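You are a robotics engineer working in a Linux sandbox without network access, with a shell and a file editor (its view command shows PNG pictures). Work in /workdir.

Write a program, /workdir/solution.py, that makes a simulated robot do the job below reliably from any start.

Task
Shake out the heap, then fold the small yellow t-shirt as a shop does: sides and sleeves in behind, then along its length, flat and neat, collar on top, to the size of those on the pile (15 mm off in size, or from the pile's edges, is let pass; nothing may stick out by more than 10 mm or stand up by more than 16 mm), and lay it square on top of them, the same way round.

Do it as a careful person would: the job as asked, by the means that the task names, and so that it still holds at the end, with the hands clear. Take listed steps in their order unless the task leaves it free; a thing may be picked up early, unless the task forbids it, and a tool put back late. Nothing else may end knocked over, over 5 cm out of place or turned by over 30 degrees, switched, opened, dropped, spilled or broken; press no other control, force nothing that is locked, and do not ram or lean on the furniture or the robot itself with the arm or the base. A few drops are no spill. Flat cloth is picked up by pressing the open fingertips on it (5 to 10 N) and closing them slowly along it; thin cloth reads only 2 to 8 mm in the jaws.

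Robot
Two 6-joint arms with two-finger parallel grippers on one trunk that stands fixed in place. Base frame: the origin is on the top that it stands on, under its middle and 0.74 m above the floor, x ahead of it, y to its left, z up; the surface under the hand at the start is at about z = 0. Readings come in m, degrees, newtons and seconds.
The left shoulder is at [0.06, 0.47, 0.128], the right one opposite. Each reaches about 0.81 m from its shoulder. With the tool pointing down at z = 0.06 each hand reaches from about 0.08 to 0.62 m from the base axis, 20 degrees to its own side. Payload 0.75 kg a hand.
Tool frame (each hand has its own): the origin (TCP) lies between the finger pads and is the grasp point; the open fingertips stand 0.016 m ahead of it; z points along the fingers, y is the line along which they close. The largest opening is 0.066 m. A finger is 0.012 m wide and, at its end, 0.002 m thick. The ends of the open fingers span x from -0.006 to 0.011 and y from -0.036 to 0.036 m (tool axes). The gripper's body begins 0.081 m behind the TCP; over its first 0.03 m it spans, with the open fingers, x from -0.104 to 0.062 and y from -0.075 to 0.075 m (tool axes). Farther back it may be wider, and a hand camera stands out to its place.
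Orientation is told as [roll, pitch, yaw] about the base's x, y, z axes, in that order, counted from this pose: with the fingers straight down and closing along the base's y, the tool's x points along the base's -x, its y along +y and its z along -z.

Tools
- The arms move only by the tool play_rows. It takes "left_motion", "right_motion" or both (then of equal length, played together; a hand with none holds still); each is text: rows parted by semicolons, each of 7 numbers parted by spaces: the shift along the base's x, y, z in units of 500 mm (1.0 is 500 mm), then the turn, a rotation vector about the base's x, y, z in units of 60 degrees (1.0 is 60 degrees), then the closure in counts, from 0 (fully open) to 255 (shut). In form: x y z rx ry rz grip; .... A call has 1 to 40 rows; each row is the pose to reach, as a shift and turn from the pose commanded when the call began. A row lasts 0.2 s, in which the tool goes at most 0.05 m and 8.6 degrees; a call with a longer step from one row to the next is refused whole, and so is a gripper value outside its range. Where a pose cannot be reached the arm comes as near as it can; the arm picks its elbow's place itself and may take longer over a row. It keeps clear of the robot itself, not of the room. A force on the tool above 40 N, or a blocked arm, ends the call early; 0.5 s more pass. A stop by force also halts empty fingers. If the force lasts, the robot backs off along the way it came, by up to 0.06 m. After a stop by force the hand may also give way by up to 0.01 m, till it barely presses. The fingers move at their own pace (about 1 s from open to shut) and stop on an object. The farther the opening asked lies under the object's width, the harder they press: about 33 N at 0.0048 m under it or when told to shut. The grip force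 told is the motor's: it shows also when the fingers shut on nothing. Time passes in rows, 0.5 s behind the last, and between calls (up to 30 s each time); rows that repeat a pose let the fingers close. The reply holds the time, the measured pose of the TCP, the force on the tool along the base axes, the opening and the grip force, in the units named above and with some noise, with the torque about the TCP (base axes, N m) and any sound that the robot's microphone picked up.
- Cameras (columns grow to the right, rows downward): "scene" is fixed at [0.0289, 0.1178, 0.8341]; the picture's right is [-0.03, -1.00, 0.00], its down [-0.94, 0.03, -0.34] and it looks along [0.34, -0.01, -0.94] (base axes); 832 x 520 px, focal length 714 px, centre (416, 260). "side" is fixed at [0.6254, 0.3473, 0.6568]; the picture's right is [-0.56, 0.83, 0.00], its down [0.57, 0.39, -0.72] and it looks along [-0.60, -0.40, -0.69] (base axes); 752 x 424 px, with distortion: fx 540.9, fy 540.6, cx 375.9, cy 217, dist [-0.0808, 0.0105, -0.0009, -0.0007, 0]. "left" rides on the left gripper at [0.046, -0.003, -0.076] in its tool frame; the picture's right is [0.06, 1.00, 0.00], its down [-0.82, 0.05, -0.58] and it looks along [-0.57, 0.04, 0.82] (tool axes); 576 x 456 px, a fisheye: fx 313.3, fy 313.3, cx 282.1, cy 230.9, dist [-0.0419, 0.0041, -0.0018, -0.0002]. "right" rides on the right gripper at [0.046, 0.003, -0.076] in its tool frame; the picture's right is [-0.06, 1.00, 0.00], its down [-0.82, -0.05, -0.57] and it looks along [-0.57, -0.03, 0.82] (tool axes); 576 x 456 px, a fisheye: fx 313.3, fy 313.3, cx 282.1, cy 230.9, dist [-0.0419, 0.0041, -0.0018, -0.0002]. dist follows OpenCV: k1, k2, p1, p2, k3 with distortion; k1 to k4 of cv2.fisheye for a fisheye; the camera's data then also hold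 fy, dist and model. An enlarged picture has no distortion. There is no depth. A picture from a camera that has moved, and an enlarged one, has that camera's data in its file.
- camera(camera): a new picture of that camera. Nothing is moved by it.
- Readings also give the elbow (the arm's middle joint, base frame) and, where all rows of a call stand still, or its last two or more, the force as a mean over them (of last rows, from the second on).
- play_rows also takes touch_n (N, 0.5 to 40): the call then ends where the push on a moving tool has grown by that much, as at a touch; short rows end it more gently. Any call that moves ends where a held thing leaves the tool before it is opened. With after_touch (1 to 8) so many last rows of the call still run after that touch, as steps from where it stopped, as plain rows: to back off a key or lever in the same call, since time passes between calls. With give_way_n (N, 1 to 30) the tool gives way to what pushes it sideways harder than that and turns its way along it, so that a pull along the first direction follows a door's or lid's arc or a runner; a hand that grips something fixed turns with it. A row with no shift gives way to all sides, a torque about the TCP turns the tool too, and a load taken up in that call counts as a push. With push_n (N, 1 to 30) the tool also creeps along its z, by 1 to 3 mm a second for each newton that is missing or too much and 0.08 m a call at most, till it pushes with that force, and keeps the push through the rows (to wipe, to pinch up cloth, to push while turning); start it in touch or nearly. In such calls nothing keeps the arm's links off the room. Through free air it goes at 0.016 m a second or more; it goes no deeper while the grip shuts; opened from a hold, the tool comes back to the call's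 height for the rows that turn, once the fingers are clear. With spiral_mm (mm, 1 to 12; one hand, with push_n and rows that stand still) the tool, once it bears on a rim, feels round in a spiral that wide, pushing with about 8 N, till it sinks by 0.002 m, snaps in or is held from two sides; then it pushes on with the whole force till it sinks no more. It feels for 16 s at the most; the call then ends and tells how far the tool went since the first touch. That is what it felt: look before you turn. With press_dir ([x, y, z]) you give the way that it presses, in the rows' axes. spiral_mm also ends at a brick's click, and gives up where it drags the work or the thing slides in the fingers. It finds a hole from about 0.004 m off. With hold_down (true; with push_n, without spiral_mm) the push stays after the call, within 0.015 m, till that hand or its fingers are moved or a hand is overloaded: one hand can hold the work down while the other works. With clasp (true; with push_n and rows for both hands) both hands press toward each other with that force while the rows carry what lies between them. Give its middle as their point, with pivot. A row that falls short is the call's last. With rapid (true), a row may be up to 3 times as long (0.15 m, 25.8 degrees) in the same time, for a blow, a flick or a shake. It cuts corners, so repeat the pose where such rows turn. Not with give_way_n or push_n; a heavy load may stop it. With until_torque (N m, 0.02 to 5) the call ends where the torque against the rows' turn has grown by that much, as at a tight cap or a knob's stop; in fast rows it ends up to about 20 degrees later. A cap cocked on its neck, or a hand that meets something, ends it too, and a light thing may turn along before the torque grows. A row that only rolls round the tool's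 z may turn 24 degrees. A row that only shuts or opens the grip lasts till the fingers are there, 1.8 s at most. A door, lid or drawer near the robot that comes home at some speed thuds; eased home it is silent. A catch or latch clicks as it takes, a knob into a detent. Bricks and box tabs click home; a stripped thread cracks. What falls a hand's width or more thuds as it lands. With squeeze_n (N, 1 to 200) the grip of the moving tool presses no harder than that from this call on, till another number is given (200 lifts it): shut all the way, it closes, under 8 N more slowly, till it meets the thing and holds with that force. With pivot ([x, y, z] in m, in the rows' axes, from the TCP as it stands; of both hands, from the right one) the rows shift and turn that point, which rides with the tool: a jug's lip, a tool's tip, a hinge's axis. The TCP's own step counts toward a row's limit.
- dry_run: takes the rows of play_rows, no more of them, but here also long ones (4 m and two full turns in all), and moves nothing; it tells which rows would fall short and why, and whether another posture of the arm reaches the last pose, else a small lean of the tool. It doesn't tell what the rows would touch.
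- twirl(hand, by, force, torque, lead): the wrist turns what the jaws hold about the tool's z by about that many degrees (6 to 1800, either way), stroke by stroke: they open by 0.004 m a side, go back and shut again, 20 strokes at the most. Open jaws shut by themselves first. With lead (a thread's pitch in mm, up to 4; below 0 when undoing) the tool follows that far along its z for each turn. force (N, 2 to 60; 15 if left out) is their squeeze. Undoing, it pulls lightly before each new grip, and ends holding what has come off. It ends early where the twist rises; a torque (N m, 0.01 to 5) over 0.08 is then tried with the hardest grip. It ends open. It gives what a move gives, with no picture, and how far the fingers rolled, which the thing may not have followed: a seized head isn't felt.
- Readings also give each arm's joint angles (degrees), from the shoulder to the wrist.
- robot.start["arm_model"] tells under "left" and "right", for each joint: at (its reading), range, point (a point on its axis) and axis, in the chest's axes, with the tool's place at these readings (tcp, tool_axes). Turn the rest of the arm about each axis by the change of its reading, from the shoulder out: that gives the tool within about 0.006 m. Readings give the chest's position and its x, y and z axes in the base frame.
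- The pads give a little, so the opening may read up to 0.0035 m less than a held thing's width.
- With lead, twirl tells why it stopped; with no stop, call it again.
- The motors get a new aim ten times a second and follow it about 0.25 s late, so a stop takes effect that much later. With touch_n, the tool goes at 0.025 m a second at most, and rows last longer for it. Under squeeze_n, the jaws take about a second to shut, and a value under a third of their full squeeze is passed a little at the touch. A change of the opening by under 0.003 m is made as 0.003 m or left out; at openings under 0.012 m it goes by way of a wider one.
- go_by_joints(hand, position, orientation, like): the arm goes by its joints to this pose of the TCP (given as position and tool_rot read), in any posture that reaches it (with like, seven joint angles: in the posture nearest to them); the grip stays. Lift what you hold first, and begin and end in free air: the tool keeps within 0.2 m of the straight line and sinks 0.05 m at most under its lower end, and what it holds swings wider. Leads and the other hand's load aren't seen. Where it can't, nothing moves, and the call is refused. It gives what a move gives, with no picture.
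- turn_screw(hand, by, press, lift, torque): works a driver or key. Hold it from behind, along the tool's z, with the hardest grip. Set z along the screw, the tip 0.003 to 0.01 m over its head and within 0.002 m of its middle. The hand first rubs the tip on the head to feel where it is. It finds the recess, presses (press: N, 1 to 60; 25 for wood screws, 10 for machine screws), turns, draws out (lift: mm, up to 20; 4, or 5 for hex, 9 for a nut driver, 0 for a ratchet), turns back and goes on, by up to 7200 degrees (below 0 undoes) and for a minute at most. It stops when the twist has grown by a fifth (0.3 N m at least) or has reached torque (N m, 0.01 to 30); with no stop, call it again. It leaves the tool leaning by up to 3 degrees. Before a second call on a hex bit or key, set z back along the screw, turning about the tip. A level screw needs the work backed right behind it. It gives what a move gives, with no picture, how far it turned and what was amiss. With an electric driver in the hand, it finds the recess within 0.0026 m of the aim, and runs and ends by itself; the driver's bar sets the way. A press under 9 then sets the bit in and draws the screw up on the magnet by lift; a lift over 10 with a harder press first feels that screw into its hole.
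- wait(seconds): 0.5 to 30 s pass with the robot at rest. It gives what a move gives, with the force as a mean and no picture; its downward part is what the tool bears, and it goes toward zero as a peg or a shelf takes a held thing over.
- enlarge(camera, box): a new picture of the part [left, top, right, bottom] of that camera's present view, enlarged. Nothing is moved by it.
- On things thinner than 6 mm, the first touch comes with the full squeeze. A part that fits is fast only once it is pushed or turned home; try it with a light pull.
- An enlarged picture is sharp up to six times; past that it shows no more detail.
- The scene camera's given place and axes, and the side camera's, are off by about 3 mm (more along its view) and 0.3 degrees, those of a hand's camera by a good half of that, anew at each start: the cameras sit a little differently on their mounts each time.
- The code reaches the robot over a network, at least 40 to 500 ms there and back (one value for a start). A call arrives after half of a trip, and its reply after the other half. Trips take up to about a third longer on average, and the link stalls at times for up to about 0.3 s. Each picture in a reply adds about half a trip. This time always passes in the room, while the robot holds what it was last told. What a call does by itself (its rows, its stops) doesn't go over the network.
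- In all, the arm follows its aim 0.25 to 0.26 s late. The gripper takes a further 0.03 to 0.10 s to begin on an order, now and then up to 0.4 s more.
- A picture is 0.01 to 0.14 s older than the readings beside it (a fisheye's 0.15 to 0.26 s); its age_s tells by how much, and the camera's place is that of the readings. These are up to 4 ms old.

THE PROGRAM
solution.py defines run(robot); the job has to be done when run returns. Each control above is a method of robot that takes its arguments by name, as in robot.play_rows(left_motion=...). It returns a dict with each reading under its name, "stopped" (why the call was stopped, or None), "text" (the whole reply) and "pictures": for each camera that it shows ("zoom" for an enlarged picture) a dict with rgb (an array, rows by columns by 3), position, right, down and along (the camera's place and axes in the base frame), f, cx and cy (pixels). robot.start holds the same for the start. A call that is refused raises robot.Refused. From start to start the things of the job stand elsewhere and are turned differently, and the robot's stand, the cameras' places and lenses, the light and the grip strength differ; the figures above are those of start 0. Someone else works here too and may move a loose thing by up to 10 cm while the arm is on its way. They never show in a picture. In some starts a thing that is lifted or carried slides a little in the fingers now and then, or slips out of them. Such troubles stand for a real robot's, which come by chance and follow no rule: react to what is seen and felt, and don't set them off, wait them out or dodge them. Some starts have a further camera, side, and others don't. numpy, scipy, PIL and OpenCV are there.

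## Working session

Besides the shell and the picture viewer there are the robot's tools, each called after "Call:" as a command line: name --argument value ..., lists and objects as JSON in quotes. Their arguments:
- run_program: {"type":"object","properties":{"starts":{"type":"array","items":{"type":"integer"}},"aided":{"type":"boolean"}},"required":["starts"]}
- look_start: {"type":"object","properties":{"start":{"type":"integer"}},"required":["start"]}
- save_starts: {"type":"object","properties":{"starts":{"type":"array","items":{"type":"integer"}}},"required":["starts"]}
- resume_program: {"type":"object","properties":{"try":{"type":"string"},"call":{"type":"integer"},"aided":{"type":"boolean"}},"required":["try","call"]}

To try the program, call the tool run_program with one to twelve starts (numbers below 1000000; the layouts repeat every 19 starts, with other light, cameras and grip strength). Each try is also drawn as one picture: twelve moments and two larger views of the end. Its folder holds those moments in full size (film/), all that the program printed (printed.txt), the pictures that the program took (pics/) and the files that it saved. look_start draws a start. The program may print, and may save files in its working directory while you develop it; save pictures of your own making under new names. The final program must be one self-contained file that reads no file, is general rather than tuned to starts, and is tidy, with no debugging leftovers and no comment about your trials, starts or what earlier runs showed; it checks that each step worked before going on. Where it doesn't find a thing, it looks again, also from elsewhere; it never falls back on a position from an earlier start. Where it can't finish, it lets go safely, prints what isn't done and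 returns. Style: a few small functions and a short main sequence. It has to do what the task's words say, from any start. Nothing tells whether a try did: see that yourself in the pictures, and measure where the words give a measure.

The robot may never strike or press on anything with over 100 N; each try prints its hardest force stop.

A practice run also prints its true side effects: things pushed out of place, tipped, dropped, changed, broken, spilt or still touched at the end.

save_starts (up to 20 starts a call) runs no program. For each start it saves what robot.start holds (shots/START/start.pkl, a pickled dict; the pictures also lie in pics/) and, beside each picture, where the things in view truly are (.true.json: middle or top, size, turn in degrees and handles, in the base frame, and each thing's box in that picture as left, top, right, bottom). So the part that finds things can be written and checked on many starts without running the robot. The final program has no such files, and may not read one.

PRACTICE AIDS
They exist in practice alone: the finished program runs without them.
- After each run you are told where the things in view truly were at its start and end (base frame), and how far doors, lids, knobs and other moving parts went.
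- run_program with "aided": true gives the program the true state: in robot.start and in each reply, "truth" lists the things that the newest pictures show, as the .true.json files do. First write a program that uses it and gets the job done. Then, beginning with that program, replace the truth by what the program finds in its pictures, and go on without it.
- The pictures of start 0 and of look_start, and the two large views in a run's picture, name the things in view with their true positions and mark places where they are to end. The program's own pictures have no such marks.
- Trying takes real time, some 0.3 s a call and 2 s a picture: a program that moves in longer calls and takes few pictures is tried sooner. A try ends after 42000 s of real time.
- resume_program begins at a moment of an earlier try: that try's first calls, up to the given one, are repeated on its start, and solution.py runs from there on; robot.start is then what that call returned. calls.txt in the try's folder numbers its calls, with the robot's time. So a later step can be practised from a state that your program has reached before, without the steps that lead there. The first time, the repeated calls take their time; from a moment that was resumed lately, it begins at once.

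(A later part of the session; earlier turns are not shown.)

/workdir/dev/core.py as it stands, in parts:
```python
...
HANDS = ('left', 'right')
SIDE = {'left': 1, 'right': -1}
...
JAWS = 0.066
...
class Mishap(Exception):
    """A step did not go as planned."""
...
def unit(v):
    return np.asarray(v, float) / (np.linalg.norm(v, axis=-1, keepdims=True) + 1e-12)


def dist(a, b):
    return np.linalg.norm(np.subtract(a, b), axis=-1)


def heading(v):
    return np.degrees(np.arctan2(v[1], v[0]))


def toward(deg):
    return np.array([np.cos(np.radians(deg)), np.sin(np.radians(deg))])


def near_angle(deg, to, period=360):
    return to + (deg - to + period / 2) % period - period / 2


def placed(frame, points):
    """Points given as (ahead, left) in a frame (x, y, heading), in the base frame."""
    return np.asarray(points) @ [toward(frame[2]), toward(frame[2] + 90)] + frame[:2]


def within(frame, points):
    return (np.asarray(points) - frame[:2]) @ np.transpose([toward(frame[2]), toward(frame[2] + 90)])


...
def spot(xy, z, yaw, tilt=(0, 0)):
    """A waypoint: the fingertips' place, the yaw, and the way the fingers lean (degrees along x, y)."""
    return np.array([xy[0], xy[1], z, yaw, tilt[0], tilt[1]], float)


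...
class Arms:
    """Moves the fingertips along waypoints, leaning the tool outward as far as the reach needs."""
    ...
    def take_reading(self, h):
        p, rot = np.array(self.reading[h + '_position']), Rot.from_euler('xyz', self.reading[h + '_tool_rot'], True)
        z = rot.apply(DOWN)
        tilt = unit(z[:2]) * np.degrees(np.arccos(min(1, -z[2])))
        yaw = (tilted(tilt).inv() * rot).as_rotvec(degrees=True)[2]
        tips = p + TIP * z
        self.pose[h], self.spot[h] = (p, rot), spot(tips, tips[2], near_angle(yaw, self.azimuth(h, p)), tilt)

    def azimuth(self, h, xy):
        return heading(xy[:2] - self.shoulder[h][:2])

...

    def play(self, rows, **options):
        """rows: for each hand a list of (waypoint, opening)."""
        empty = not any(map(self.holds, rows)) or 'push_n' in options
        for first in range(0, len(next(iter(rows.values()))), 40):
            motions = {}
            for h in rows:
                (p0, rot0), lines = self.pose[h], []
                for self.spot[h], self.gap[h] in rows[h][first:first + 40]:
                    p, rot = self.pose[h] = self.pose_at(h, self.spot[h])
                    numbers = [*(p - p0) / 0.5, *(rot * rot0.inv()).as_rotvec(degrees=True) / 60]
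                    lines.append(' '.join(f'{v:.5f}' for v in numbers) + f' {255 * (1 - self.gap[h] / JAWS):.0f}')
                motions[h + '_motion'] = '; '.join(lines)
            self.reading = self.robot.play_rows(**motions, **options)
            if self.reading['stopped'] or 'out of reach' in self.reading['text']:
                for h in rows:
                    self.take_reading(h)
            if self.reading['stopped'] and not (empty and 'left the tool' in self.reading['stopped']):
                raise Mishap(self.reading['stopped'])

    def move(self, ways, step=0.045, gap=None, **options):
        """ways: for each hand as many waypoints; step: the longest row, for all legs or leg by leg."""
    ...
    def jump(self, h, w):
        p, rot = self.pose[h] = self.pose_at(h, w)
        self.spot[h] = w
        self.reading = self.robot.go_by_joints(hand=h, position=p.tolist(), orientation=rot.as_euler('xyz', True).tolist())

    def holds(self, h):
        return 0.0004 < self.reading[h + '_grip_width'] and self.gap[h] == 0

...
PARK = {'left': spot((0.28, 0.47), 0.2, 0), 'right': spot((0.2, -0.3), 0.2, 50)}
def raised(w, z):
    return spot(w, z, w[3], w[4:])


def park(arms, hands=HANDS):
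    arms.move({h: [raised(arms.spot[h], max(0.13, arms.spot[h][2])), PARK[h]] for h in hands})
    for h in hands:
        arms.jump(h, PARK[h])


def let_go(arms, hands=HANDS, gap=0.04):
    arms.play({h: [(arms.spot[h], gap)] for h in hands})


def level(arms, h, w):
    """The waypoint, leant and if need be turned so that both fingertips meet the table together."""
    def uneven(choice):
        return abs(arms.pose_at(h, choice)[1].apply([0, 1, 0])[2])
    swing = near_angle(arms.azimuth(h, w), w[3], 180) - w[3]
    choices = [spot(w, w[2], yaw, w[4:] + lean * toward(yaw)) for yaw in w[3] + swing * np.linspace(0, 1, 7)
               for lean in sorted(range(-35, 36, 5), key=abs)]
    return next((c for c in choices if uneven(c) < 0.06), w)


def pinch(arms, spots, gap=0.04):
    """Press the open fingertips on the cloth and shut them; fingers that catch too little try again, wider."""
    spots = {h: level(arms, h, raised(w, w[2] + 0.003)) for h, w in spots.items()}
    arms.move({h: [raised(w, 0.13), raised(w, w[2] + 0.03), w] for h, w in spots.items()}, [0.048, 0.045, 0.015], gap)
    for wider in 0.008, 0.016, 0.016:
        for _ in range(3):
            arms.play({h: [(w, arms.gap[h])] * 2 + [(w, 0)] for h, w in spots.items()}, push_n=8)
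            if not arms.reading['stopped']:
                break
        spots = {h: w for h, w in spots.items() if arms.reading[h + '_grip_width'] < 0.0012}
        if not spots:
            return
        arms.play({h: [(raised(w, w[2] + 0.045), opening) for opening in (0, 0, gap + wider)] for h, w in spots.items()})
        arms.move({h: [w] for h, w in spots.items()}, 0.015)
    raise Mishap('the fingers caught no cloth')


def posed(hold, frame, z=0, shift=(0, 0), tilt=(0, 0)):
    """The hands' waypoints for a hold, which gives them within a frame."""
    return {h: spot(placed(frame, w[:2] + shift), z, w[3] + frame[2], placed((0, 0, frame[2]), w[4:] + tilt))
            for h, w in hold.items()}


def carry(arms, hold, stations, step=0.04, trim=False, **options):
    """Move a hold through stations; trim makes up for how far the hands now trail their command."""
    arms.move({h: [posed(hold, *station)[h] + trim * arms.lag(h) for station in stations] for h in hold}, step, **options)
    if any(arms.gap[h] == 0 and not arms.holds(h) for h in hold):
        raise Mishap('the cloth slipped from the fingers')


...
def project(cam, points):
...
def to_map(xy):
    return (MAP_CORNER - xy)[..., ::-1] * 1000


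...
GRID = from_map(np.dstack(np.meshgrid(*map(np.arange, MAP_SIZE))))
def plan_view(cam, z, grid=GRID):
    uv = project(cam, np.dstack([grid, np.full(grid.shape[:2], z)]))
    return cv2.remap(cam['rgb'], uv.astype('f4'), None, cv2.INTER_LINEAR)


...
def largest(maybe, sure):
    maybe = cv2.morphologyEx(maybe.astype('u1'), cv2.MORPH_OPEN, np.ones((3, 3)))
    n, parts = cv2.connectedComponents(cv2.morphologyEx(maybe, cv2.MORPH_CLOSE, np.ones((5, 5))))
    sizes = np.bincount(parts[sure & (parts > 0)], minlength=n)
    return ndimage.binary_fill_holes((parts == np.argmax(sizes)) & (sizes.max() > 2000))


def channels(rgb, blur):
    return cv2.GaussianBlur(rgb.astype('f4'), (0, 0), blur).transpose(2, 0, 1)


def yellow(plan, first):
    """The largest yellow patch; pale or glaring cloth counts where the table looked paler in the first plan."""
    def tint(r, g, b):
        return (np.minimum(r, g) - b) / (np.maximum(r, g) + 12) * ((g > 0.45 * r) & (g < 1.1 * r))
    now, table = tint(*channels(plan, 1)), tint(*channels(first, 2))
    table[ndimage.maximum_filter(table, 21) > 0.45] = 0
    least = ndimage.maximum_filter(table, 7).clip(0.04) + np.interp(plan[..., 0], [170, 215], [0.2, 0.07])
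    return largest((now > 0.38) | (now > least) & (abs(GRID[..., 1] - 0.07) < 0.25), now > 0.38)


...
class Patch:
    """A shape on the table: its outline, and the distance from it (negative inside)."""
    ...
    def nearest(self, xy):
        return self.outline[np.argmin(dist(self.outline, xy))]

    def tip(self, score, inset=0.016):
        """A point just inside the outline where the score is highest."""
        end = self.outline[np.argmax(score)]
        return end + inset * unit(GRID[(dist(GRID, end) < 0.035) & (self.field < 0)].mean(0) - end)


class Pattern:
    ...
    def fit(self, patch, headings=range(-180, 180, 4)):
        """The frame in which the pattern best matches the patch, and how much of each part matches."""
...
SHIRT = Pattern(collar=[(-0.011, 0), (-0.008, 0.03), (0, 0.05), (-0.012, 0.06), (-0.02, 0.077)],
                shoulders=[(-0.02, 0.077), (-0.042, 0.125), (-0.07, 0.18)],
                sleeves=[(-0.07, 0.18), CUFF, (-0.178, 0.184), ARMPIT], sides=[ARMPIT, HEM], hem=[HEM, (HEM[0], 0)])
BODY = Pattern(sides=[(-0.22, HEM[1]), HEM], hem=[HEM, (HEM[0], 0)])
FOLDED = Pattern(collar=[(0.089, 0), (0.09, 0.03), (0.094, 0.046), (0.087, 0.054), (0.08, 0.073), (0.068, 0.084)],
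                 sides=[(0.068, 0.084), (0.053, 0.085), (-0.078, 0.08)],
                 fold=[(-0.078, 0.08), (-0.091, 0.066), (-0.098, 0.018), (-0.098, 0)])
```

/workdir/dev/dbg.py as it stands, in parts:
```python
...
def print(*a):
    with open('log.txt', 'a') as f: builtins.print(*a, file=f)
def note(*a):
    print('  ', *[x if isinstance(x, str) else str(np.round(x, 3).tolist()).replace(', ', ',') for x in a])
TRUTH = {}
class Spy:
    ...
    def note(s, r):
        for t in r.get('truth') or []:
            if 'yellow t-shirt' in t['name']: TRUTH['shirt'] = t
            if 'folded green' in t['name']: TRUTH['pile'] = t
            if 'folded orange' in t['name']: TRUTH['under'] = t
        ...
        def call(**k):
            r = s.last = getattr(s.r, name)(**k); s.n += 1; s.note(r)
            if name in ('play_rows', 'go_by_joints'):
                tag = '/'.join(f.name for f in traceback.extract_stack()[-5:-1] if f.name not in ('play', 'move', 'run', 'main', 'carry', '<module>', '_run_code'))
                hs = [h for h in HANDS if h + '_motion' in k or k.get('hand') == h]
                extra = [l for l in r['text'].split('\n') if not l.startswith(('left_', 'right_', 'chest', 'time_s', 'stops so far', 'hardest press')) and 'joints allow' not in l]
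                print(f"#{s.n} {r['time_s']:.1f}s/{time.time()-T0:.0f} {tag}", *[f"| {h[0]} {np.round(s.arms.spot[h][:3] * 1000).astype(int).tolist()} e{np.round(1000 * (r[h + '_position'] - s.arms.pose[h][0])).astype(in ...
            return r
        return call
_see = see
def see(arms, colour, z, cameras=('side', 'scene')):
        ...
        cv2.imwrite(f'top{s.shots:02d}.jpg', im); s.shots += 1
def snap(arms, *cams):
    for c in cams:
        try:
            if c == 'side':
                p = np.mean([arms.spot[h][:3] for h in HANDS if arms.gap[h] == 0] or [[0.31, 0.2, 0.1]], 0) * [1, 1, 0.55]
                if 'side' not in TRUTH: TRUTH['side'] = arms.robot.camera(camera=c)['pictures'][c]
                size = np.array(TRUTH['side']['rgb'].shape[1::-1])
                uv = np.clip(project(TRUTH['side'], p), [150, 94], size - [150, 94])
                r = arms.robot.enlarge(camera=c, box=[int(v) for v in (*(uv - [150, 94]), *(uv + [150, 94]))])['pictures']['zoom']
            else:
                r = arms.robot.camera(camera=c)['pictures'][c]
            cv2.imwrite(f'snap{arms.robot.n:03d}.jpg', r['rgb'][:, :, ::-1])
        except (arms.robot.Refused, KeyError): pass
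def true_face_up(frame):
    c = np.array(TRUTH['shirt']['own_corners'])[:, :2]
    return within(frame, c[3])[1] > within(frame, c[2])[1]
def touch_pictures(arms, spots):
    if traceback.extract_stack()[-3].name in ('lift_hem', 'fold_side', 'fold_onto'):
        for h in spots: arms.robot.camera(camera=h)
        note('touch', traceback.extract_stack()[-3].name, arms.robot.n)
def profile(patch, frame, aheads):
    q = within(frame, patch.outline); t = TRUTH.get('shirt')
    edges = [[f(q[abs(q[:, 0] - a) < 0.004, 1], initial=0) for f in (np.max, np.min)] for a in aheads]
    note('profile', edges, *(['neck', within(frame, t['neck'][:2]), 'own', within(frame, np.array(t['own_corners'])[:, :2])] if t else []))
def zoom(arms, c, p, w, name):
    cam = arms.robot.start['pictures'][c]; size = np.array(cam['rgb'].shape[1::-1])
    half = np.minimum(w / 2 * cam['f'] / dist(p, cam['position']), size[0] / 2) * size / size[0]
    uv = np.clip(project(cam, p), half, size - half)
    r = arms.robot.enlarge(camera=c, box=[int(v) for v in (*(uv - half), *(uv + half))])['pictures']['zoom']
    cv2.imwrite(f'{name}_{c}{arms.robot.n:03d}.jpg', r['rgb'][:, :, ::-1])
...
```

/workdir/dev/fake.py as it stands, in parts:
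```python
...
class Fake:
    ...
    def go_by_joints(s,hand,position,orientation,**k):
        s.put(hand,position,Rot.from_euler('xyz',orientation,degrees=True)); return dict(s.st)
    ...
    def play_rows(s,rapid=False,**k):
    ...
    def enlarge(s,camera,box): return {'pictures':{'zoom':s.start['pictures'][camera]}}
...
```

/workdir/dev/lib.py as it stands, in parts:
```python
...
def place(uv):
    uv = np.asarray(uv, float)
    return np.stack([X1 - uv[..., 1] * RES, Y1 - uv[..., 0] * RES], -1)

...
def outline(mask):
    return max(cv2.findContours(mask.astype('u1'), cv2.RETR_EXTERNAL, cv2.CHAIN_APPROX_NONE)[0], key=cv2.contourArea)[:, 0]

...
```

View /workdir/dev/m.png

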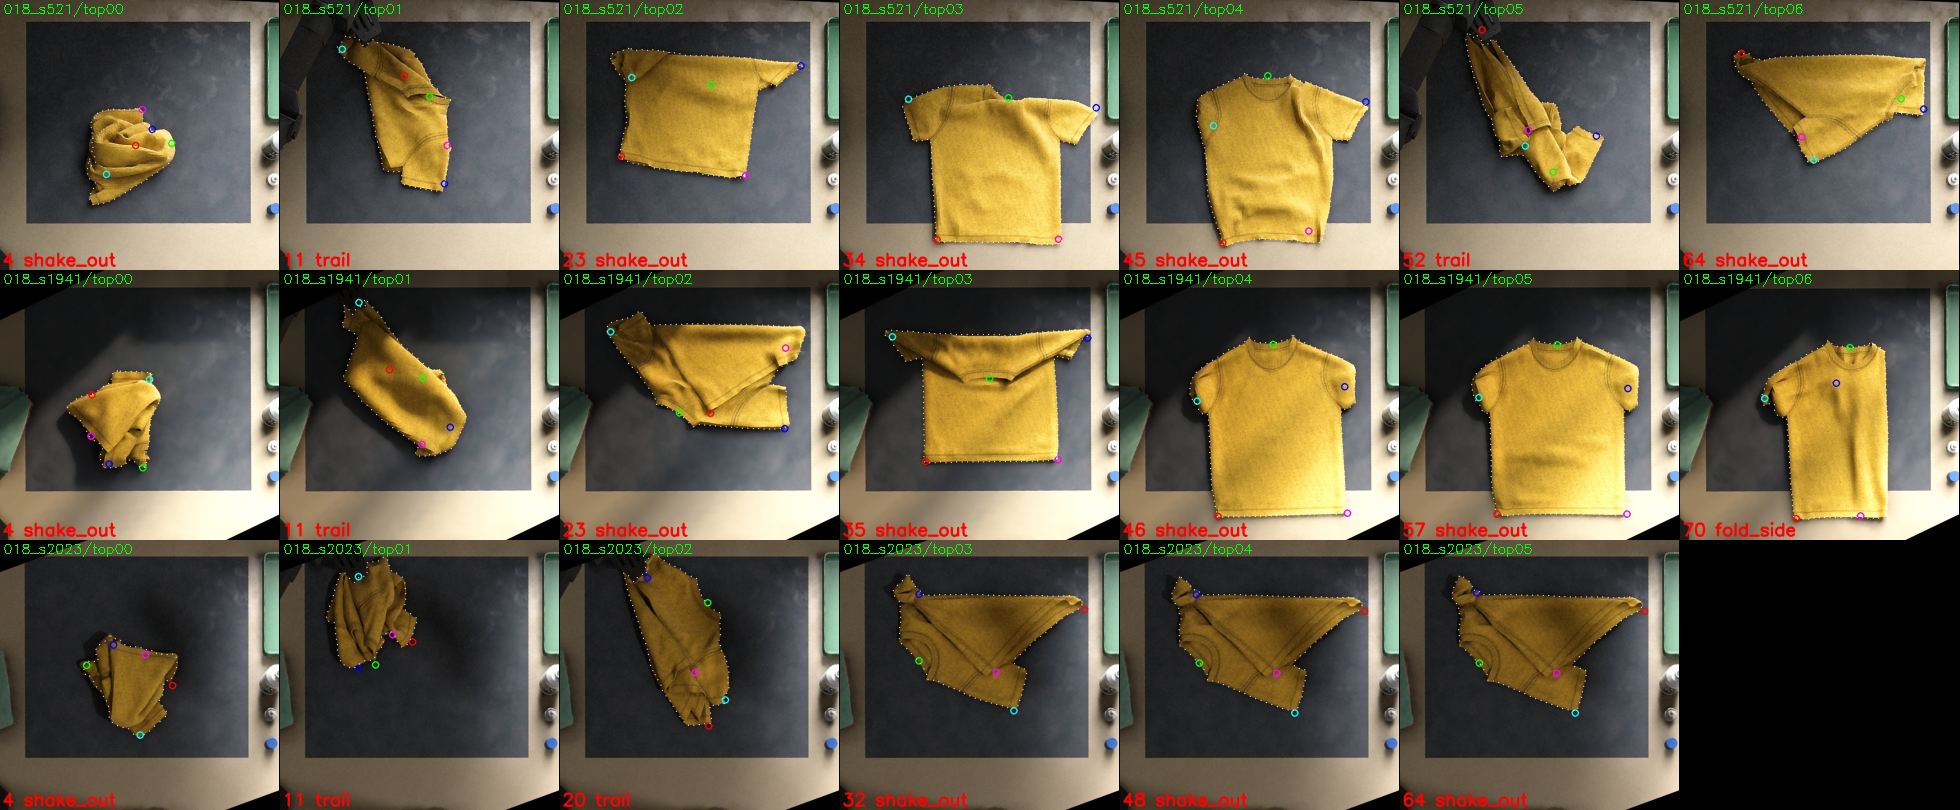

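```bash
cd /workdir; cp dev/core.py dev/core_018.py; cp dev/job.py dev/job_018.py; cp dev/dbg.py dev/dbg_018.py
python3 - <<'EOF'
import re
s=open('dev/core.py').read()
s=s.replace('''            self.reading = self.robot.play_rows(**motions, **options)
            if self.reading['stopped'] or''','''            self.call(self.robot.play_rows, rows, **motions, **options)
            if self.reading['stopped'] or''')
s=s.replace('''    def play(self, rows, **options):''','''    def call(self, control, hands, **arguments):
        try:
            self.reading = control(**arguments)
        except self.robot.Refused as refusal:
            for h in hands:
                self.take_reading(h)
            raise Mishap(f'a move was refused: {refusal}')

    def play(self, rows, **options):''')
s=s.replace('''        self.reading = self.robot.go_by_joints(hand=h, position=p.tolist(), orientation=rot.as_euler('xyz', True).tolist())''',
'''        self.call(self.robot.go_by_joints, [h], hand=h, position=p.tolist(), orientation=rot.as_euler('xyz', True).tolist())''')
s=s.replace('''def pinch(arms, spots, gap=0.04):
    """Press the open fingertips on the cloth and shut them; fingers that catch too little try again, wider."""''',
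'''def pinch(arms, spots, gap=0.04, middle=None):
    """Press the open fingertips on the cloth and shut them; after a miss try wider, and nearer the middle if given."""''')
s=s.replace('''        arms.move({h: [w] for h, w in spots.items()}, 0.015)
    raise''','''        if middle is not None:
            spots = {h: np.r_[w[:2] + 0.01 * unit(middle - w[:2]), w[2:]] for h, w in spots.items()}
        arms.move({h: [w] for h, w in spots.items()}, 0.015)
    raise''')
s=s.replace('''def level(arms, h, w):''','''def clear_hands(arms):
    let_go(arms, gap=0.05)
    park(arms)


def level(arms, h, w):''')
open('dev/core.py','w').write(s)
EOF
cat > dev/job.py <<'EOF'

CAMERAS = ('scene', 'side', 'left')
FIRST = {}                       # the fixed cameras' pictures before anything is moved


def usable(arms, cameras=CAMERAS):
    return [c for c in cameras if (not arms.holds(c) if c in HANDS else c in arms.robot.start['pictures'])]


def look(arms, camera, about=None, width=None):
    """A picture, enlarged to a width round the place if one is given; a hand goes there for it and comes back."""
    if camera in HANDS:
        back, view = arms.spot[camera], spot((max(0.24, about[0] - 0.1), np.clip(about[1], 0.05, 0.48)), 0.27, 0)
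        arms.move({camera: [raised(back, 0.2), view, view]}, gap=JAWS)
    picture = arms.robot.camera(camera=camera)['pictures'][camera]
    if width:
        size, point = np.array(picture['rgb'].shape[1::-1]), [*about, 0]
        half = size * min(0.5, width / 2 * picture['f'] / dist(point, picture['position']) / size[0])
        uv = np.clip(project(picture, point), half, size - half)
        picture = arms.robot.enlarge(camera=camera, box=[int(v) for v in (*(uv - half), *(uv + half))])['pictures']['zoom']
    if camera in HANDS:
        arms.move({camera: [raised(back, 0.2), back]})
    return picture


def see(arms, colour, z, cameras=CAMERAS, about=(0.38, 0.08)):
    """The patch of that colour, whose edges lie at height z; further cameras fill in what the first one misses."""
    mask, blind = np.zeros(GRID.shape[:2], bool), True
    for camera in usable(arms, cameras):
        picture = look(arms, camera, about)
        plan, first = plan_view(picture, z), plan_view(FIRST.get(camera, picture), z)
        in_view = ndimage.binary_erosion(ndimage.binary_fill_holes(plan.any(-1)), iterations=3, border_value=1)
        mask = mask | blind & in_view & colour(plan, first)
        if mask.any():
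            blind, about = blind & ~in_view, GRID[mask].mean(0)
            if not (blind & ndimage.binary_dilation(mask, iterations=2)).any():
                break
    mask = largest(mask, mask)
    if not mask.any():
        raise Mishap(f'nothing {colour.__name__} is in sight')
    return Patch(mask)


def bounds(patch, facing):
    """The frame and the size of the smallest rectangle round the patch."""
    middle, _, angle = cv2.minAreaRect((patch.outline * 1000).astype('f4'))
    frame = np.array([*np.divide(middle, 1000), near_angle(angle, facing, 90)])
    return frame, np.ptp(within(frame, patch.outline), axis=0)


def extents(patch, frame, way, places):
    """How far the patch reaches toward one side of the frame (way, in degrees), at places along that side."""
    out, along = within(frame + (0, 0, way), patch.outline).T
    return np.array([out[abs(along - place) < 0.003].max(initial=0) for place in places])


def neckline(picture, frame, step=0.0005):
    """How clearly a seam curves as deep below the collar as it does on the front; None where it can't be seen."""
    plan = plan_view(picture, 0.005, placed(frame, np.dstack(np.mgrid[0:-0.1:-step, 0.07:-0.07:-step])))
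    if np.mean(yellowness(plan, 2)[60:] > 0.25) < 0.97:
        return None
    dark = ndimage.gaussian_filter(np.log(plan[..., 1] + 10.0), (1.3, 3), order=(2, 0))
    depth, middle, radius, across = np.mgrid[0.042:0.08:step, -0.016:0.016:17j, 0.035:0.06:4j, -0.026:0.026:27j]
    seams = ndimage.map_coordinates(dark, [(depth - across ** 2 / (2 * radius)) / step, (0.07 - middle - across) / step], order=1)
    return np.percentile(seams, 30, axis=-1).max() / np.median(abs(dark[90:]))


def front_up(arms, frame):
    for camera in usable(arms):
        clearness = neckline(look(arms, camera, placed(frame, (-0.04, 0)), 0.24), frame)
        if clearness is not None:
            return clearness > 2
    raise Mishap('the collar is not in sight')


# ---------------------------------------------------------------- shaking out

FLAT = np.array([0.515, 0.045, 0])         # where both hands reach both fold lines
LANE = np.array([(0.15, -0.08), (0.6, 0.22)])


def draw_out(arms, over, lane):
    """Lift the shirt with the left hand, shake it and trail it along a lane."""
    h = 'left'
    high, dip, first = spot((0.27, 0.03), 0.58, -60), spot((0.27, 0.03), 0.48, -60), spot(lane[0], 0.48, -60)
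    arms.move({h: [spot(over, 0.25, -60), high]})
    arms.move({h: [dip, high, dip, high, high]}, 0.14, rapid=True)
    arms.move({h: [raised(first, 0.5), first, first, spot((0.1, 0.9) @ lane, 0.06, -60), spot(lane[1], 0.02, -60)]},
              [0.04, 0.04, 0.04, 0.028, 0.014])
    if not arms.holds(h):
        raise Mishap('the cloth slipped from the fingers')


def trail(arms, shirt, xy):
    """Draw the shirt out from one point until it lies long; gives the end still held and the loose end."""
    h = 'left'
    for tries_left in 2, 1, 0:
        inward = GRID[(dist(GRID, shirt.nearest(xy)) < 0.05) & (shirt.field < 0)].mean(0)
        pinch(arms, {h: spot(xy, 0, near_angle(heading(inward - xy) + 90, arms.azimuth(h, xy), 180))}, middle=shirt.middle)
        draw_out(arms, (xy + shirt.middle) / 2, LANE)
        shirt = see(arms, yellow, 0.004)
        xy = shirt.tip(dist(shirt.outline, LANE[1]))
        note('rope', dist(xy, LANE[1]))  # DBG
        if dist(xy, LANE[1]) > 0.33:
            return shirt, LANE[1], xy
        let_go(arms, [h], 0.045)
        arms.move({h: [spot(LANE[1], 0.13, -60)]})
    raise Mishap('the heap stays bunched')


def spread(arms, shirt, left, right):
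    """Take the shirt by two points, shake it out between the hands and lay it down away from the robot."""
    yaw = {h: 0 if arms.holds(h) else -90 * SIDE[h] for h in HANDS}
    def hold(span):
        return {h: spot((0, SIDE[h] * span / 2), 0, yaw[h]) for h in HANDS}
    start, above = np.array([*(left + right) / 2, near_angle(heading(left - right) - 90, 0)]), np.array([0.3, 0.06, 0])
    pinch(arms, {h: w for h, w in posed(hold(dist(left, right)), start).items() if not arms.holds(h)}, middle=shirt.middle)
    carry(arms, hold(min(dist(left, right), 0.415)), [((start + above) / 2, 0.2)], 0.045)
    wide = hold(min(dist(left, right) + 0.03, 0.415))
    carry(arms, wide, [(above, 0.44)], 0.045)
    carry(arms, wide, [(above, 0.38, (0.07, 0)), (above, 0.45)] * 2 + [(above, 0.44)], 0.14, rapid=True)
    carry(arms, wide, [(above, z, (-0.15, 0)) for z in (0.4, 0.36, 0.33)] + [(above, 0.012, (0.24, 0))], [0.035] * 3 + [0.03])
    let_go(arms)
    park(arms)


def lift_hem(arms, frame, corners, z):
    """Raise the hem so that the collar falls out, and draw the shirt back to the folding place."""
    def hold(inward):
        return {h: spot(corners[h] - (0, inward * SIDE[h]), 0, 0) for h in HANDS}
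    bunched = np.clip((0.249 - dist(*corners.values())) / 2, 0, 0.012)
    lifted = hold(0.016 - bunched)
    pinch(arms, posed(hold(0.004), frame), 0.038, frame[:2])
    carry(arms, lifted, [(FLAT, 0.16, (0.21, 0)), (FLAT, 0.27, (0.28, 0)), (FLAT, 0.32, (0.37, 0)), (FLAT, z, (0.36, 0))])
    carry(arms, lifted, [(FLAT, 0.2, (0.18, 0)), (FLAT, 0.05, (0.05, 0), (15, 0)), (FLAT, 0.004, (0, 0), (15, 0))], [0.04, 0.04, 0.025])
    let_go(arms, gap=0.044)
    carry(arms, hold(-bunched), [(FLAT, 0.012, (-0.004, 0), (10, 0))], 0.01)
    park(arms)


def lies_flat(shirt, frame, match):
    across = within(frame, shirt.outline)[:, 1]
    return (match['collar'] > 0.55 and match['shoulders'] > 0.7 and match['sides'] > 0.8 and match['hem'] > 0.3
            and min(across.max(), -across.min()) > 0.16)


def shake_out(arms):
    """Work until the shirt lies flat, front up, in the folding place; gives its shape and frame."""
    lifts, stuck = 0, False
    for _ in range(24):
        shirt = see(arms, yellow, 0.004)
        (frame, match), (body, square) = SHIRT.fit(shirt), BODY.fit(shirt, range(-24, 25, 4))
        note('fit', frame, list(match.values()), body, list(square.values()), shirt.area)  # DBG
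        flat = lies_flat(shirt, frame, match)
        face_down = flat and not front_up(arms, frame)
        if flat and not face_down and dist(frame[:2], FLAT[:2]) < 0.045 and abs(frame[2]) < 8:
            return shirt, frame
        seen = within(body, shirt.outline)
        hem = {h: seen[np.argmax(seen @ [-1, SIDE[h]] - (seen[:, 0] > -0.3))] + (0.018, -0.018 * SIDE[h]) for h in HANDS}
        hem_free = abs(body[2]) < 35 and (shirt.area > 0.066 and min(square.values()) > 0.72 or shirt.area > 0.095 and min(square.values()) > 0.55)
        cuffs = [shirt.tip(shirt.outline @ toward(frame[2] - 75 * SIDE[h])) for h in HANDS]
        cuffs_free = (match['collar'] + match['shoulders'] > 1.4 and abs(frame[2]) > 105 and shirt.area > 0.055
                      and dist(*cuffs) > 0.31 and all(arms.radius(h, xy) < 0.65 for h, xy in zip(HANDS, cuffs)))
        try:
            if hem_free and not face_down and not stuck and lifts < 3:
                lift_hem(arms, body, hem, (0.32, 0.38, 0.35)[lifts])
                lifts += 1
                continue
            if (hem_free or face_down) and not stuck:     # taken by the right corner, the shirt turns over
                spread(arms, *trail(arms, shirt, placed(body, hem['right' if face_down else 'left'])))
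            elif cuffs_free and not stuck:
                spread(arms, shirt, *cuffs)
            else:
                far = np.maximum(0, dist(shirt.outline, arms.shoulder['left'][:2]) - 0.6)
                core = shirt.outline.mean(0) + [0.1 * (shirt.area > 0.04), 0]
                spread(arms, *trail(arms, shirt, shirt.tip(dist(shirt.outline, core) - 3 * far, 0.013)))
            lifts, stuck = 0, False
        except Mishap as trouble:
            print(f'Taking a new hold: {trouble}.')
            clear_hands(arms)
            lifts, stuck = 0, not stuck
    raise Mishap('the shirt would not lie flat')


# ---------------------------------------------------------------- folding

FOLD = {-1: (0.082, 0.072), 1: (0.07, 0.072)}      # the fold lines from the shirt's middle, at shoulder and hem
UPPER_HALF = 0.196
PILE_SIZE, PILE_TOP = np.array([0.199, 0.18]), 0.041


def pair(half, left, right):
    """A hold from both sides, the fingers leaning inward by so many degrees."""
    return {'left': spot((0, half), 0, -90, (0, -left)), 'right': spot((0, -half), 0, 90, (0, right))}


def pat(arms, hold, frame, places, z, gap):
    """Press the creases down with the open fingertips."""
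    carry(arms, hold, [(frame, z + 0.11, places[0])] + [(frame, z + up, place) for place in places for up in (0.055, 0.018, 0, 0, 0.055)],
          0.048, gap=gap)
    park(arms, hold)


def fold_side(arms, shirt, frame, goal, s):
    """Lift the shirt along a fold line, so that the side and sleeve hang, and lay it down over them."""
    line = np.arange(-0.45, 0.03, 0.001)
    line = line[shirt.off(placed(frame, np.c_[line, 0 * line + s * FOLD[s][0]])) < 0]
    if len(line) < 320:
        raise Mishap('the shirt has not stayed flat')
    def hold(stretch):
        return {h: spot((a, s * b), 0, 0)
                for h, a, b in zip(HANDS[::s], (line[-1] - 0.024 + stretch, line[0] + 0.02 - stretch), FOLD[s])}
    def station(where, z, inward, tilt=0):
        return where, z, (0, -s * inward), (0, -s * tilt)
    pinch(arms, posed(hold(0), frame), 0.036, placed(frame, (-0.2, s * 0.075)))
    carry(arms, hold(0.004), [station(frame, 0.08, 0.055), station(goal, 0.16, 0.12)], 0.03)
    carry(arms, hold(0.004), [station(goal, 0.16, 0.152)] * 3, 0.03, trim=True)
    carry(arms, hold(0.004), [station(goal, 0.132, 0.126), station(goal, 0.05, 0.057, 15), station(goal, 0.016, 0.013, 28)], 0.02)
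    let_go(arms, gap=0.02)
    carry(arms, hold(0.004), [station(goal, 0.06, -0.009, 25)], 0.018)
    park(arms)
    return see(arms, yellow, 0.008)


def fold_sides(arms, shirt, frame):
    """Fold both sides and sleeves in behind; gives the frame of the strip that is left."""
    goal, along = np.array([FLAT[0], -0.001, 0]), np.linspace(-0.35, -0.06, 30)
    shirt = fold_side(arms, shirt, frame, goal, -1)
    edge = -extents(shirt, goal, -90, along)
    slope, offset = np.polyfit(along, edge, 1)
    frame = np.array([*placed(goal, (0, offset + FOLD[-1][0])), np.degrees(slope + np.ptp(FOLD[-1]) / 0.33)])
    note('edge', frame, np.ptp(edge - slope * along))  # DBG
    if np.ptp(edge - slope * along) > 0.022 or dist(frame[:2], goal[:2]) > 0.045 or abs(frame[2]) > 10:
        raise Mishap('the first side is not folded straight')
    shirt = fold_side(arms, shirt, frame, frame, 1)
    strip, size = bounds(shirt, 0)
    widths = extents(shirt, strip, -90, along + 0.19) + extents(shirt, strip, 90, -along - 0.19)
    note('strip', strip, size, widths.min(), widths.mean(), widths.max()); profile(shirt, strip, (0.15, 0.08, 0, -0.08, -0.17))  # DBG
    if abs(widths.mean() - 0.145) > 0.016 or np.ptp(widths) > 0.025 or size[0] < 0.365:
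        raise Mishap('the sides are not folded in evenly')
    pat(arms, pair(size[1] / 2 - 0.02, 24, 24), strip, [(a, 0) for a in (0.125, 0.045, -0.035, -0.11, -0.162)], 0.002, 0.043)
    return strip


def make_strip(arms):
    for _ in range(4):
        flat = shake_out(arms)
        try:
            return fold_sides(arms, *flat)
        except Mishap as trouble:
            print(f'Shaking out again: {trouble}.')
            clear_hands(arms)
    raise Mishap('the sides would not fold in evenly')


def fold_onto(arms, shirt, pile):
    """Hang the strip from its middle, lay it on the pile with the hem half underneath, and pat it flat."""
    def station(ahead, z, tilt=0):
        return pile, PILE_TOP + z, (ahead, -0.002), (tilt, 0)
    strip, size = bounds(shirt, 0)
    note('strip1', strip, size); profile(shirt, strip, np.array([0.35, 0.15, -0.1, -0.35]) * size[0])  # DBG
    if size[0] < 0.365 or size[1] > 0.18 or abs(strip[2]) > 20:
        raise Mishap('the folded sides have come undone')
    left, right = (extents(shirt, strip, way, (-0.035, 0, 0.035)).max() for way in (90, -90))
    crease = np.array([*placed(strip, (size[0] / 2 - UPPER_HALF, (left - right) / 2)), strip[2]])
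    slack, taut = pair(0.034, 34, 42), pair(0.043, 30, 42)
    pinch(arms, posed(pair(0.04, 34, 42), crease), 0.042)
    carry(arms, slack, [(crease, 0.06), (crease, 0.285)], 0.03)
    carry(arms, slack, [station(0.14, 0.25), station(0.117, 0.225)], 0.03)
    snap(arms, 'side')  # DBG
    carry(arms, slack, [station(0.11, 0.185), station(0.063, 0.157)], 0.022, trim=True)
    carry(arms, taut, [station(-0.006, 0.1, 5)], 0.022, trim=True)
    carry(arms, taut, [station(-0.051, 0.05, 12), station(-0.071, 0.022, 20)], 0.022, trim=True)
    let_go(arms, gap=0.024)
    carry(arms, taut, [station(-0.095, 0.07, 15)], 0.015, trim=True)
    carry(arms, pair(0.12, 0, 0), [station(-0.085, 0.14)])
    park(arms)
    pat(arms, {'left': spot((0, 0), 0, -90)}, pile, [(a, b) for a in (-0.053, 0.038) for b in (-0.02, 0.02, 0.058, -0.058)],
        PILE_TOP + 0.008, 0.048)


def check_fold(shirt, pile):
    """Measure the folded shirt against the pile under it."""
    frame, size = bounds(shirt, pile[2])
    sides = [extents(shirt, pile, way, np.linspace(-0.065, 0.065, 27)) for way in (0, 90, 180, 270)]
    seen = within(pile, shirt.outline)
    off_size, off_edge = abs(size - PILE_SIZE).max(), abs([seen.max(0), -seen.min(0)] - PILE_SIZE / 2).max()
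    sticks_out = max(side.max() - np.percentile(side, 70) for side in sides)
    print(f'Folded to {size[0] * 1000:.0f} x {size[1] * 1000:.0f} mm, up to {off_edge * 1000:.0f} mm off the edges of the pile.')
    note('check', off_size, off_edge, sticks_out, frame[2] - pile[2])  # DBG
    if max(off_size, off_edge) > 0.013 or sticks_out > 0.008 or abs(frame[2] - pile[2]) > 8:
        raise Mishap('the folded shirt does not match the pile')


def take_off(arms, shirt, pile):
    """Take a badly laid shirt away from the pile and put it down beside it."""
    xy, z = placed(pile, (0.045, -0.045)), PILE_TOP + 0.004
    if shirt.off(xy[None])[0] > -0.01:
        xy = shirt.tip(dist(shirt.outline, pile[:2]))
        z = z * (abs(within(pile, xy)) < PILE_SIZE / 2 + 0.02).all()
    pinch(arms, {'left': spot(xy, z, -60)}, middle=shirt.middle)
    draw_out(arms, xy, np.array([(0.15, -0.07), (0.5, -0.04)]))
    clear_hands(arms)


# ---------------------------------------------------------------- the pile

def find_pile(arms, colour, about=(0.36, 0.42, 0)):
    """The pile's frame, by the outline of its top shirt, seen with the fixed cameras or else with the left hand's."""
    h, facing = 'left', round(about[2])
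    aside = spot((0.11, 0.18), 0.1, -70) if about[1] > 0.26 else PARK[h]
    arms.move({h: [raised(arms.spot[h], 0.17), raised(aside, 0.17), aside, aside]}, gap=JAWS)
    for cameras in CAMERAS, [h], [h]:
        try:
            patch = see(arms, colour, 0.03 if colour is green else 0.05, cameras, about)
        except Mishap:
            continue
        frame, match = FOLDED.fit(patch, range(facing - 56, facing + 57, 4))
        note('pile', cameras[0], frame, list(match.values()), patch.area)  # DBG
        if patch.area > 0.025 and np.mean(list(match.values())) > (0.7 if colour is green else 0.5):
            return frame
        about = patch.middle
    raise Mishap('the pile is not to be found')


def close_to(pile, goal, metres, degrees):
    return dist(pile[:2], goal[:2]) < metres and abs(pile[2] - goal[2]) < degrees


def slide_pile(arms, pile, goal, colour=green):
    """Slide the pile by pressing lightly on its top."""
    h = 'left'
    for _ in range(3):
        on = spot(pile, PILE_TOP + (0.003 if colour is green else 0.012), -40)
        arms.move({h: [raised(arms.spot[h], 0.15), raised(on, 0.13), raised(on, on[2] + 0.02), on]}, [0.048, 0.048, 0.045, 0.01], JAWS)
        arms.move({h: [on] * 4}, push_n=7)
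        arms.move({h: [spot(goal, on[2], on[3] + goal[2] - pile[2])] * 2}, 0.02, push_n=7)
        park(arms, [h])
        pile = find_pile(arms, colour, goal)
        if close_to(pile, goal, 0.03, 12):
            return pile
    raise Mishap('the pile would not slide')


def push_pile(arms, pile, goal, way):
    """Push the pile along an arc by its lowest shirt; way is the side pushed toward, in degrees from the collar."""
    def behind(frame, back):
        facing = frame[2] + way
        return spot(frame[:2] - back * toward(facing), 0.012, frame[2] - way, 32 * toward(facing))
    h, half = 'left', 0.085 if way else 0.094
    bend = (pile + goal) / 2
    bend[:2] = pile[:2] + dist(pile[:2], goal[:2]) / 2 * toward(pile[2] + way)
    arc = [behind((1 - t) ** 2 * pile + 2 * t * (1 - t) * bend + t * t * goal, half) for t in np.linspace(0, 1, 5)]
    start, off = behind(pile, half + 0.035), raised(behind(goal, half + 0.035), 0.025)
    arms.move({h: [raised(arms.spot[h], 0.17), raised(start, 0.17), raised(start, 0.04), start]}, [0.048] * 3 + [0.015], JAWS)
    arms.move({h: arc + [arc[-1], off, raised(off, 0.17)]}, [0.012] + [0.018] * 6 + [0.045])


def return_pile(arms, pile, home):
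    """Push the pile back to its place from the side, which leaves the top shirt untouched."""
    for _ in range(5):
        turn = np.clip(2 * heading(home - pile) - 180 - pile[2], home[2] - 8, home[2] + 8) - pile[2]
        ahead, left = within(pile + (0, 0, turn / 2), home[:2])
        note('return', pile, home, turn, ahead, left)  # DBG
        if dist(pile[:2], home[:2]) < 0.025 or max(ahead, left) < 0.02:
            break
        if ahead > 0.03 and left > 0.19:
            goal, way = np.array([*placed(pile, (0, left - 0.15)), pile[2] - 2]), 90
        elif ahead > min(0.03, left):
            goal, way = np.array([*placed(pile, (ahead, 0)), pile[2]]), 0
        else:
            goal, way = np.array([*home[:2], pile[2] + np.clip(turn - 5, -220 * left, 220 * left)]), 90
        push_pile(arms, pile, goal, way)
        pile = find_pile(arms, yellow, goal)
    if not close_to(pile, home, 0.036, 22):
        slide_pile(arms, pile, home, yellow)


# ---------------------------------------------------------------- the job

def fold_shirt(arms):
    home = None
    for tries_left in reversed(range(5)):
        strip = make_strip(arms)
        pile = find_pile(arms, green)
        home = pile if home is None else home
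        pile = slide_pile(arms, pile, np.array([0.31, strip[1] + 0.178, 0]))
        try:
            fold_onto(arms, see(arms, yellow, 0.008), pile)
            check_fold(see(arms, yellow, 0.052), pile)
            break
        except Mishap as trouble:
            clear_hands(arms)
            if not tries_left:
                return_pile(arms, pile, home)
                raise
            print(f'Beginning again: {trouble}.')
            take_off(arms, see(arms, yellow, 0.03), pile)
            slide_pile(arms, find_pile(arms, green, pile), home)
    return_pile(arms, pile, home)


def run(robot):
    arms = Arms(robot)
    robot.arms = arms  # DBG
    try:
        for h in HANDS:
            arms.jump(h, PARK[h])
        FIRST.update({camera: look(arms, camera) for camera in usable(arms, CAMERAS[:2])})
        try:
            fold_shirt(arms)
        finally:
            clear_hands(arms)
        print('The shirt lies folded on the pile.')
    except (Mishap, robot.Refused) as trouble:
        print(f'Not done: {trouble}.')
EOF
python3 - <<'EOF'
s=open('/workdir/dev/dbg_018.py').read()
a=s.index('_see = see'); b=s.index('def snap')
s=s[:a]+'''_see, _look, PICS = see, look, []
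def look(arms, camera, about=None, width=None):
    p = _look(arms, camera, about, width); PICS.append((camera, p)); return p
def see(arms, colour, z, cameras=CAMERAS, about=(0.38, 0.08)):
    try:
        P = None; PICS.clear()
        P = _see(arms, colour, z, cameras, about)
        return P
    finally:
        s = arms.robot; im = 0; t = TRUTH.get('shirt')
        for c, p in PICS[::-1]:
            v = plan_view(p, z)[:, :, ::-1]; im = np.where(v.any(-1, keepdims=True), v, im).astype('u1')
        im = np.ascontiguousarray(im)
        if t and colour is yellow:
            note('truth', t['own_corners'], 'neck', t['neck'], 'open', t['lies_open'], 'top', t['top_z'])
            for p, col in zip(t['own_corners'] + [t['neck']], [(0, 0, 255), (255, 0, 255), (255, 0, 0), (255, 255, 0), (0, 255, 0)]):
                cv2.circle(im, tuple(int(v) for v in to_map(p[:2])), 7, col, 2)
        if z > 0.02 and 'pile' in TRUTH:
            p = np.array([*TRUTH['pile']['centre'][:2], TRUTH['pile']['yaw'] + 90])
            note('truepile', p, 'under', within(p, TRUTH['under']['centre'][:2]) if 'under' in TRUTH else '', *(['BOX', within(p, np.array(t['corners'])[:, :2]), 'top', t['top_z']] if colour is yellow and t else []))
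        if P is not None:
            for p in P.outline[::12]: cv2.circle(im, tuple(int(v) for v in to_map(p)), 1, (255, 255, 255), -1)
            np.save(f'out{s.shots:02d}.npy', P.outline.astype('f4'))
        x0 = 0 if P is not None and P.middle[1] > 0.27 else 260
        im = im[30:630, x0:x0 + 620].copy(); cv2.putText(im, f'{s.n} ' + traceback.extract_stack()[-2].name, (5, 590), 0, 1.3, (0, 0, 255), 3)
        print(f'   top{s.shots:02d} (call {s.n})', *[c for c, p in PICS])
        cv2.imwrite(f'top{s.shots:02d}.jpg', im); s.shots += 1
'''+s[b:]
a=s.index('def touch_pictures'); b=s.index('def profile'); s=s[:a]+s[b:]
a=s.index('def zoom'); s=s[:a]+'''def zooms(arms, pile):
    for c in usable(arms, CAMERAS[:2]):
        p = _look(arms, c, pile[:2] + 0.05 / 0.7 * (pile[:2] - FIRST[c]['position'][:2]), 0.42)
        cv2.imwrite(f'pack_{c}{arms.robot.n:03d}.jpg', p['rgb'][:, :, ::-1])
_front_up = front_up
def front_up(arms, frame):
    r = _front_up(arms, frame); out = []
    for c in usable(arms, CAMERAS if ALL_FACES else CAMERAS[:1]):
        p = _look(arms, c, placed(frame, (-0.04, 0)), 0.24); out.append(f'{c} {neckline(p, frame)}'[:len(c) + 6])
        cv2.imwrite(f'face_{c}{arms.robot.n:03d}.jpg', plan_view(p, 0.005, placed(frame, np.dstack(np.mgrid[0:-0.1:-0.0005, 0.07:-0.07:-0.0005])))[:, :, ::-1])
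    note('FACE', str('shirt' in TRUTH and true_face_up(frame)), frame, 'said', str(r), *out)
    return r
_check_fold, CHECKS = check_fold, []
def check_fold(packet, pile):
    q = within(pile, packet.outline); CHECKS.append(1)
    note('packet', *bounds(packet, 0), q.min(0), q.max(0), pile); profile(packet, pile, (0.06, 0, -0.07))
    zooms(SPY[0].arms, pile)
    late = SPY[0].arms.reading['time_s'] > LIMIT
    try: _check_fold(packet, pile)
    except Mishap:
        note('CHECK FAILED')
        if not late: raise
    if FORCE and len(CHECKS) == 1 and not late: raise Mishap('forced')
_run, SPY = run, []
def run(robot):
    SPY.append(Spy(robot)); note('VARIANT', VARIANT)
    try: _run(SPY[0])
    except Exception: print(traceback.format_exc()); raise
    if 'pile' in TRUTH:
        arms = SPY[0].arms; arms.move({'left': [spot((0.11, 0.18), 0.17, -70), spot((0.11, 0.18), 0.1, -70)]})
        packet = see(arms, yellow, 0.052); pile = np.array([*TRUTH['pile']['centre'][:2], TRUTH['pile']['yaw'] + 90]); q = within(pile, packet.outline)
        note('final', *bounds(packet, pile[2]), q.min(0), q.max(0), pile); profile(packet, pile, (0.06, 0, -0.07)); zooms(arms, pile)
'''
open('/workdir/dev/dbg.py','w').write(s)
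s=open('/workdir/dev/core.py').read()
s=s.replace('''def yellow(plan, first):''','''def yellowness(rgb, blur):
    r, g, b = channels(rgb, blur)
    return (np.minimum(r, g) - b) / (np.maximum(r, g) + 12) * ((g > 0.45 * r) & (g < 1.1 * r))


def yellow(plan, first):''').replace('''    def tint(r, g, b):
        return (np.minimum(r, g) - b) / (np.maximum(r, g) + 12) * ((g > 0.45 * r) & (g < 1.1 * r))
    now, table = tint(*channels(plan, 1)), tint(*channels(first, 2))
''','''    now, table = yellowness(plan, 1), yellowness(first, 2)
''')
open('/workdir/dev/core.py','w').write(s)
EOF
cat > dev/v6.py <<'EOF'

LIMIT, ALL_FACES = 330, True
FORCE = START in (3805, 3826)
VARIANT = [int(FORCE)]
EOF
cat dev/core.py dev/job.py dev/dbg.py dev/v6.py > solution.py; python3 -c "import solution"; python3 -c "
for s in [1900,1920,1983,2003,2043,2064,2106,2127,1941,1961,521,2023,2084,77009]: print(s,s%19,end='; ')"
```

```text
1900 0; 1920 1; 1983 7; 2003 8; 2043 10; 2064 12; 2106 16; 2127 18; 1941 3; 1961 4; 521 8; 2023 9; 2084 13; 77009 2; 
```

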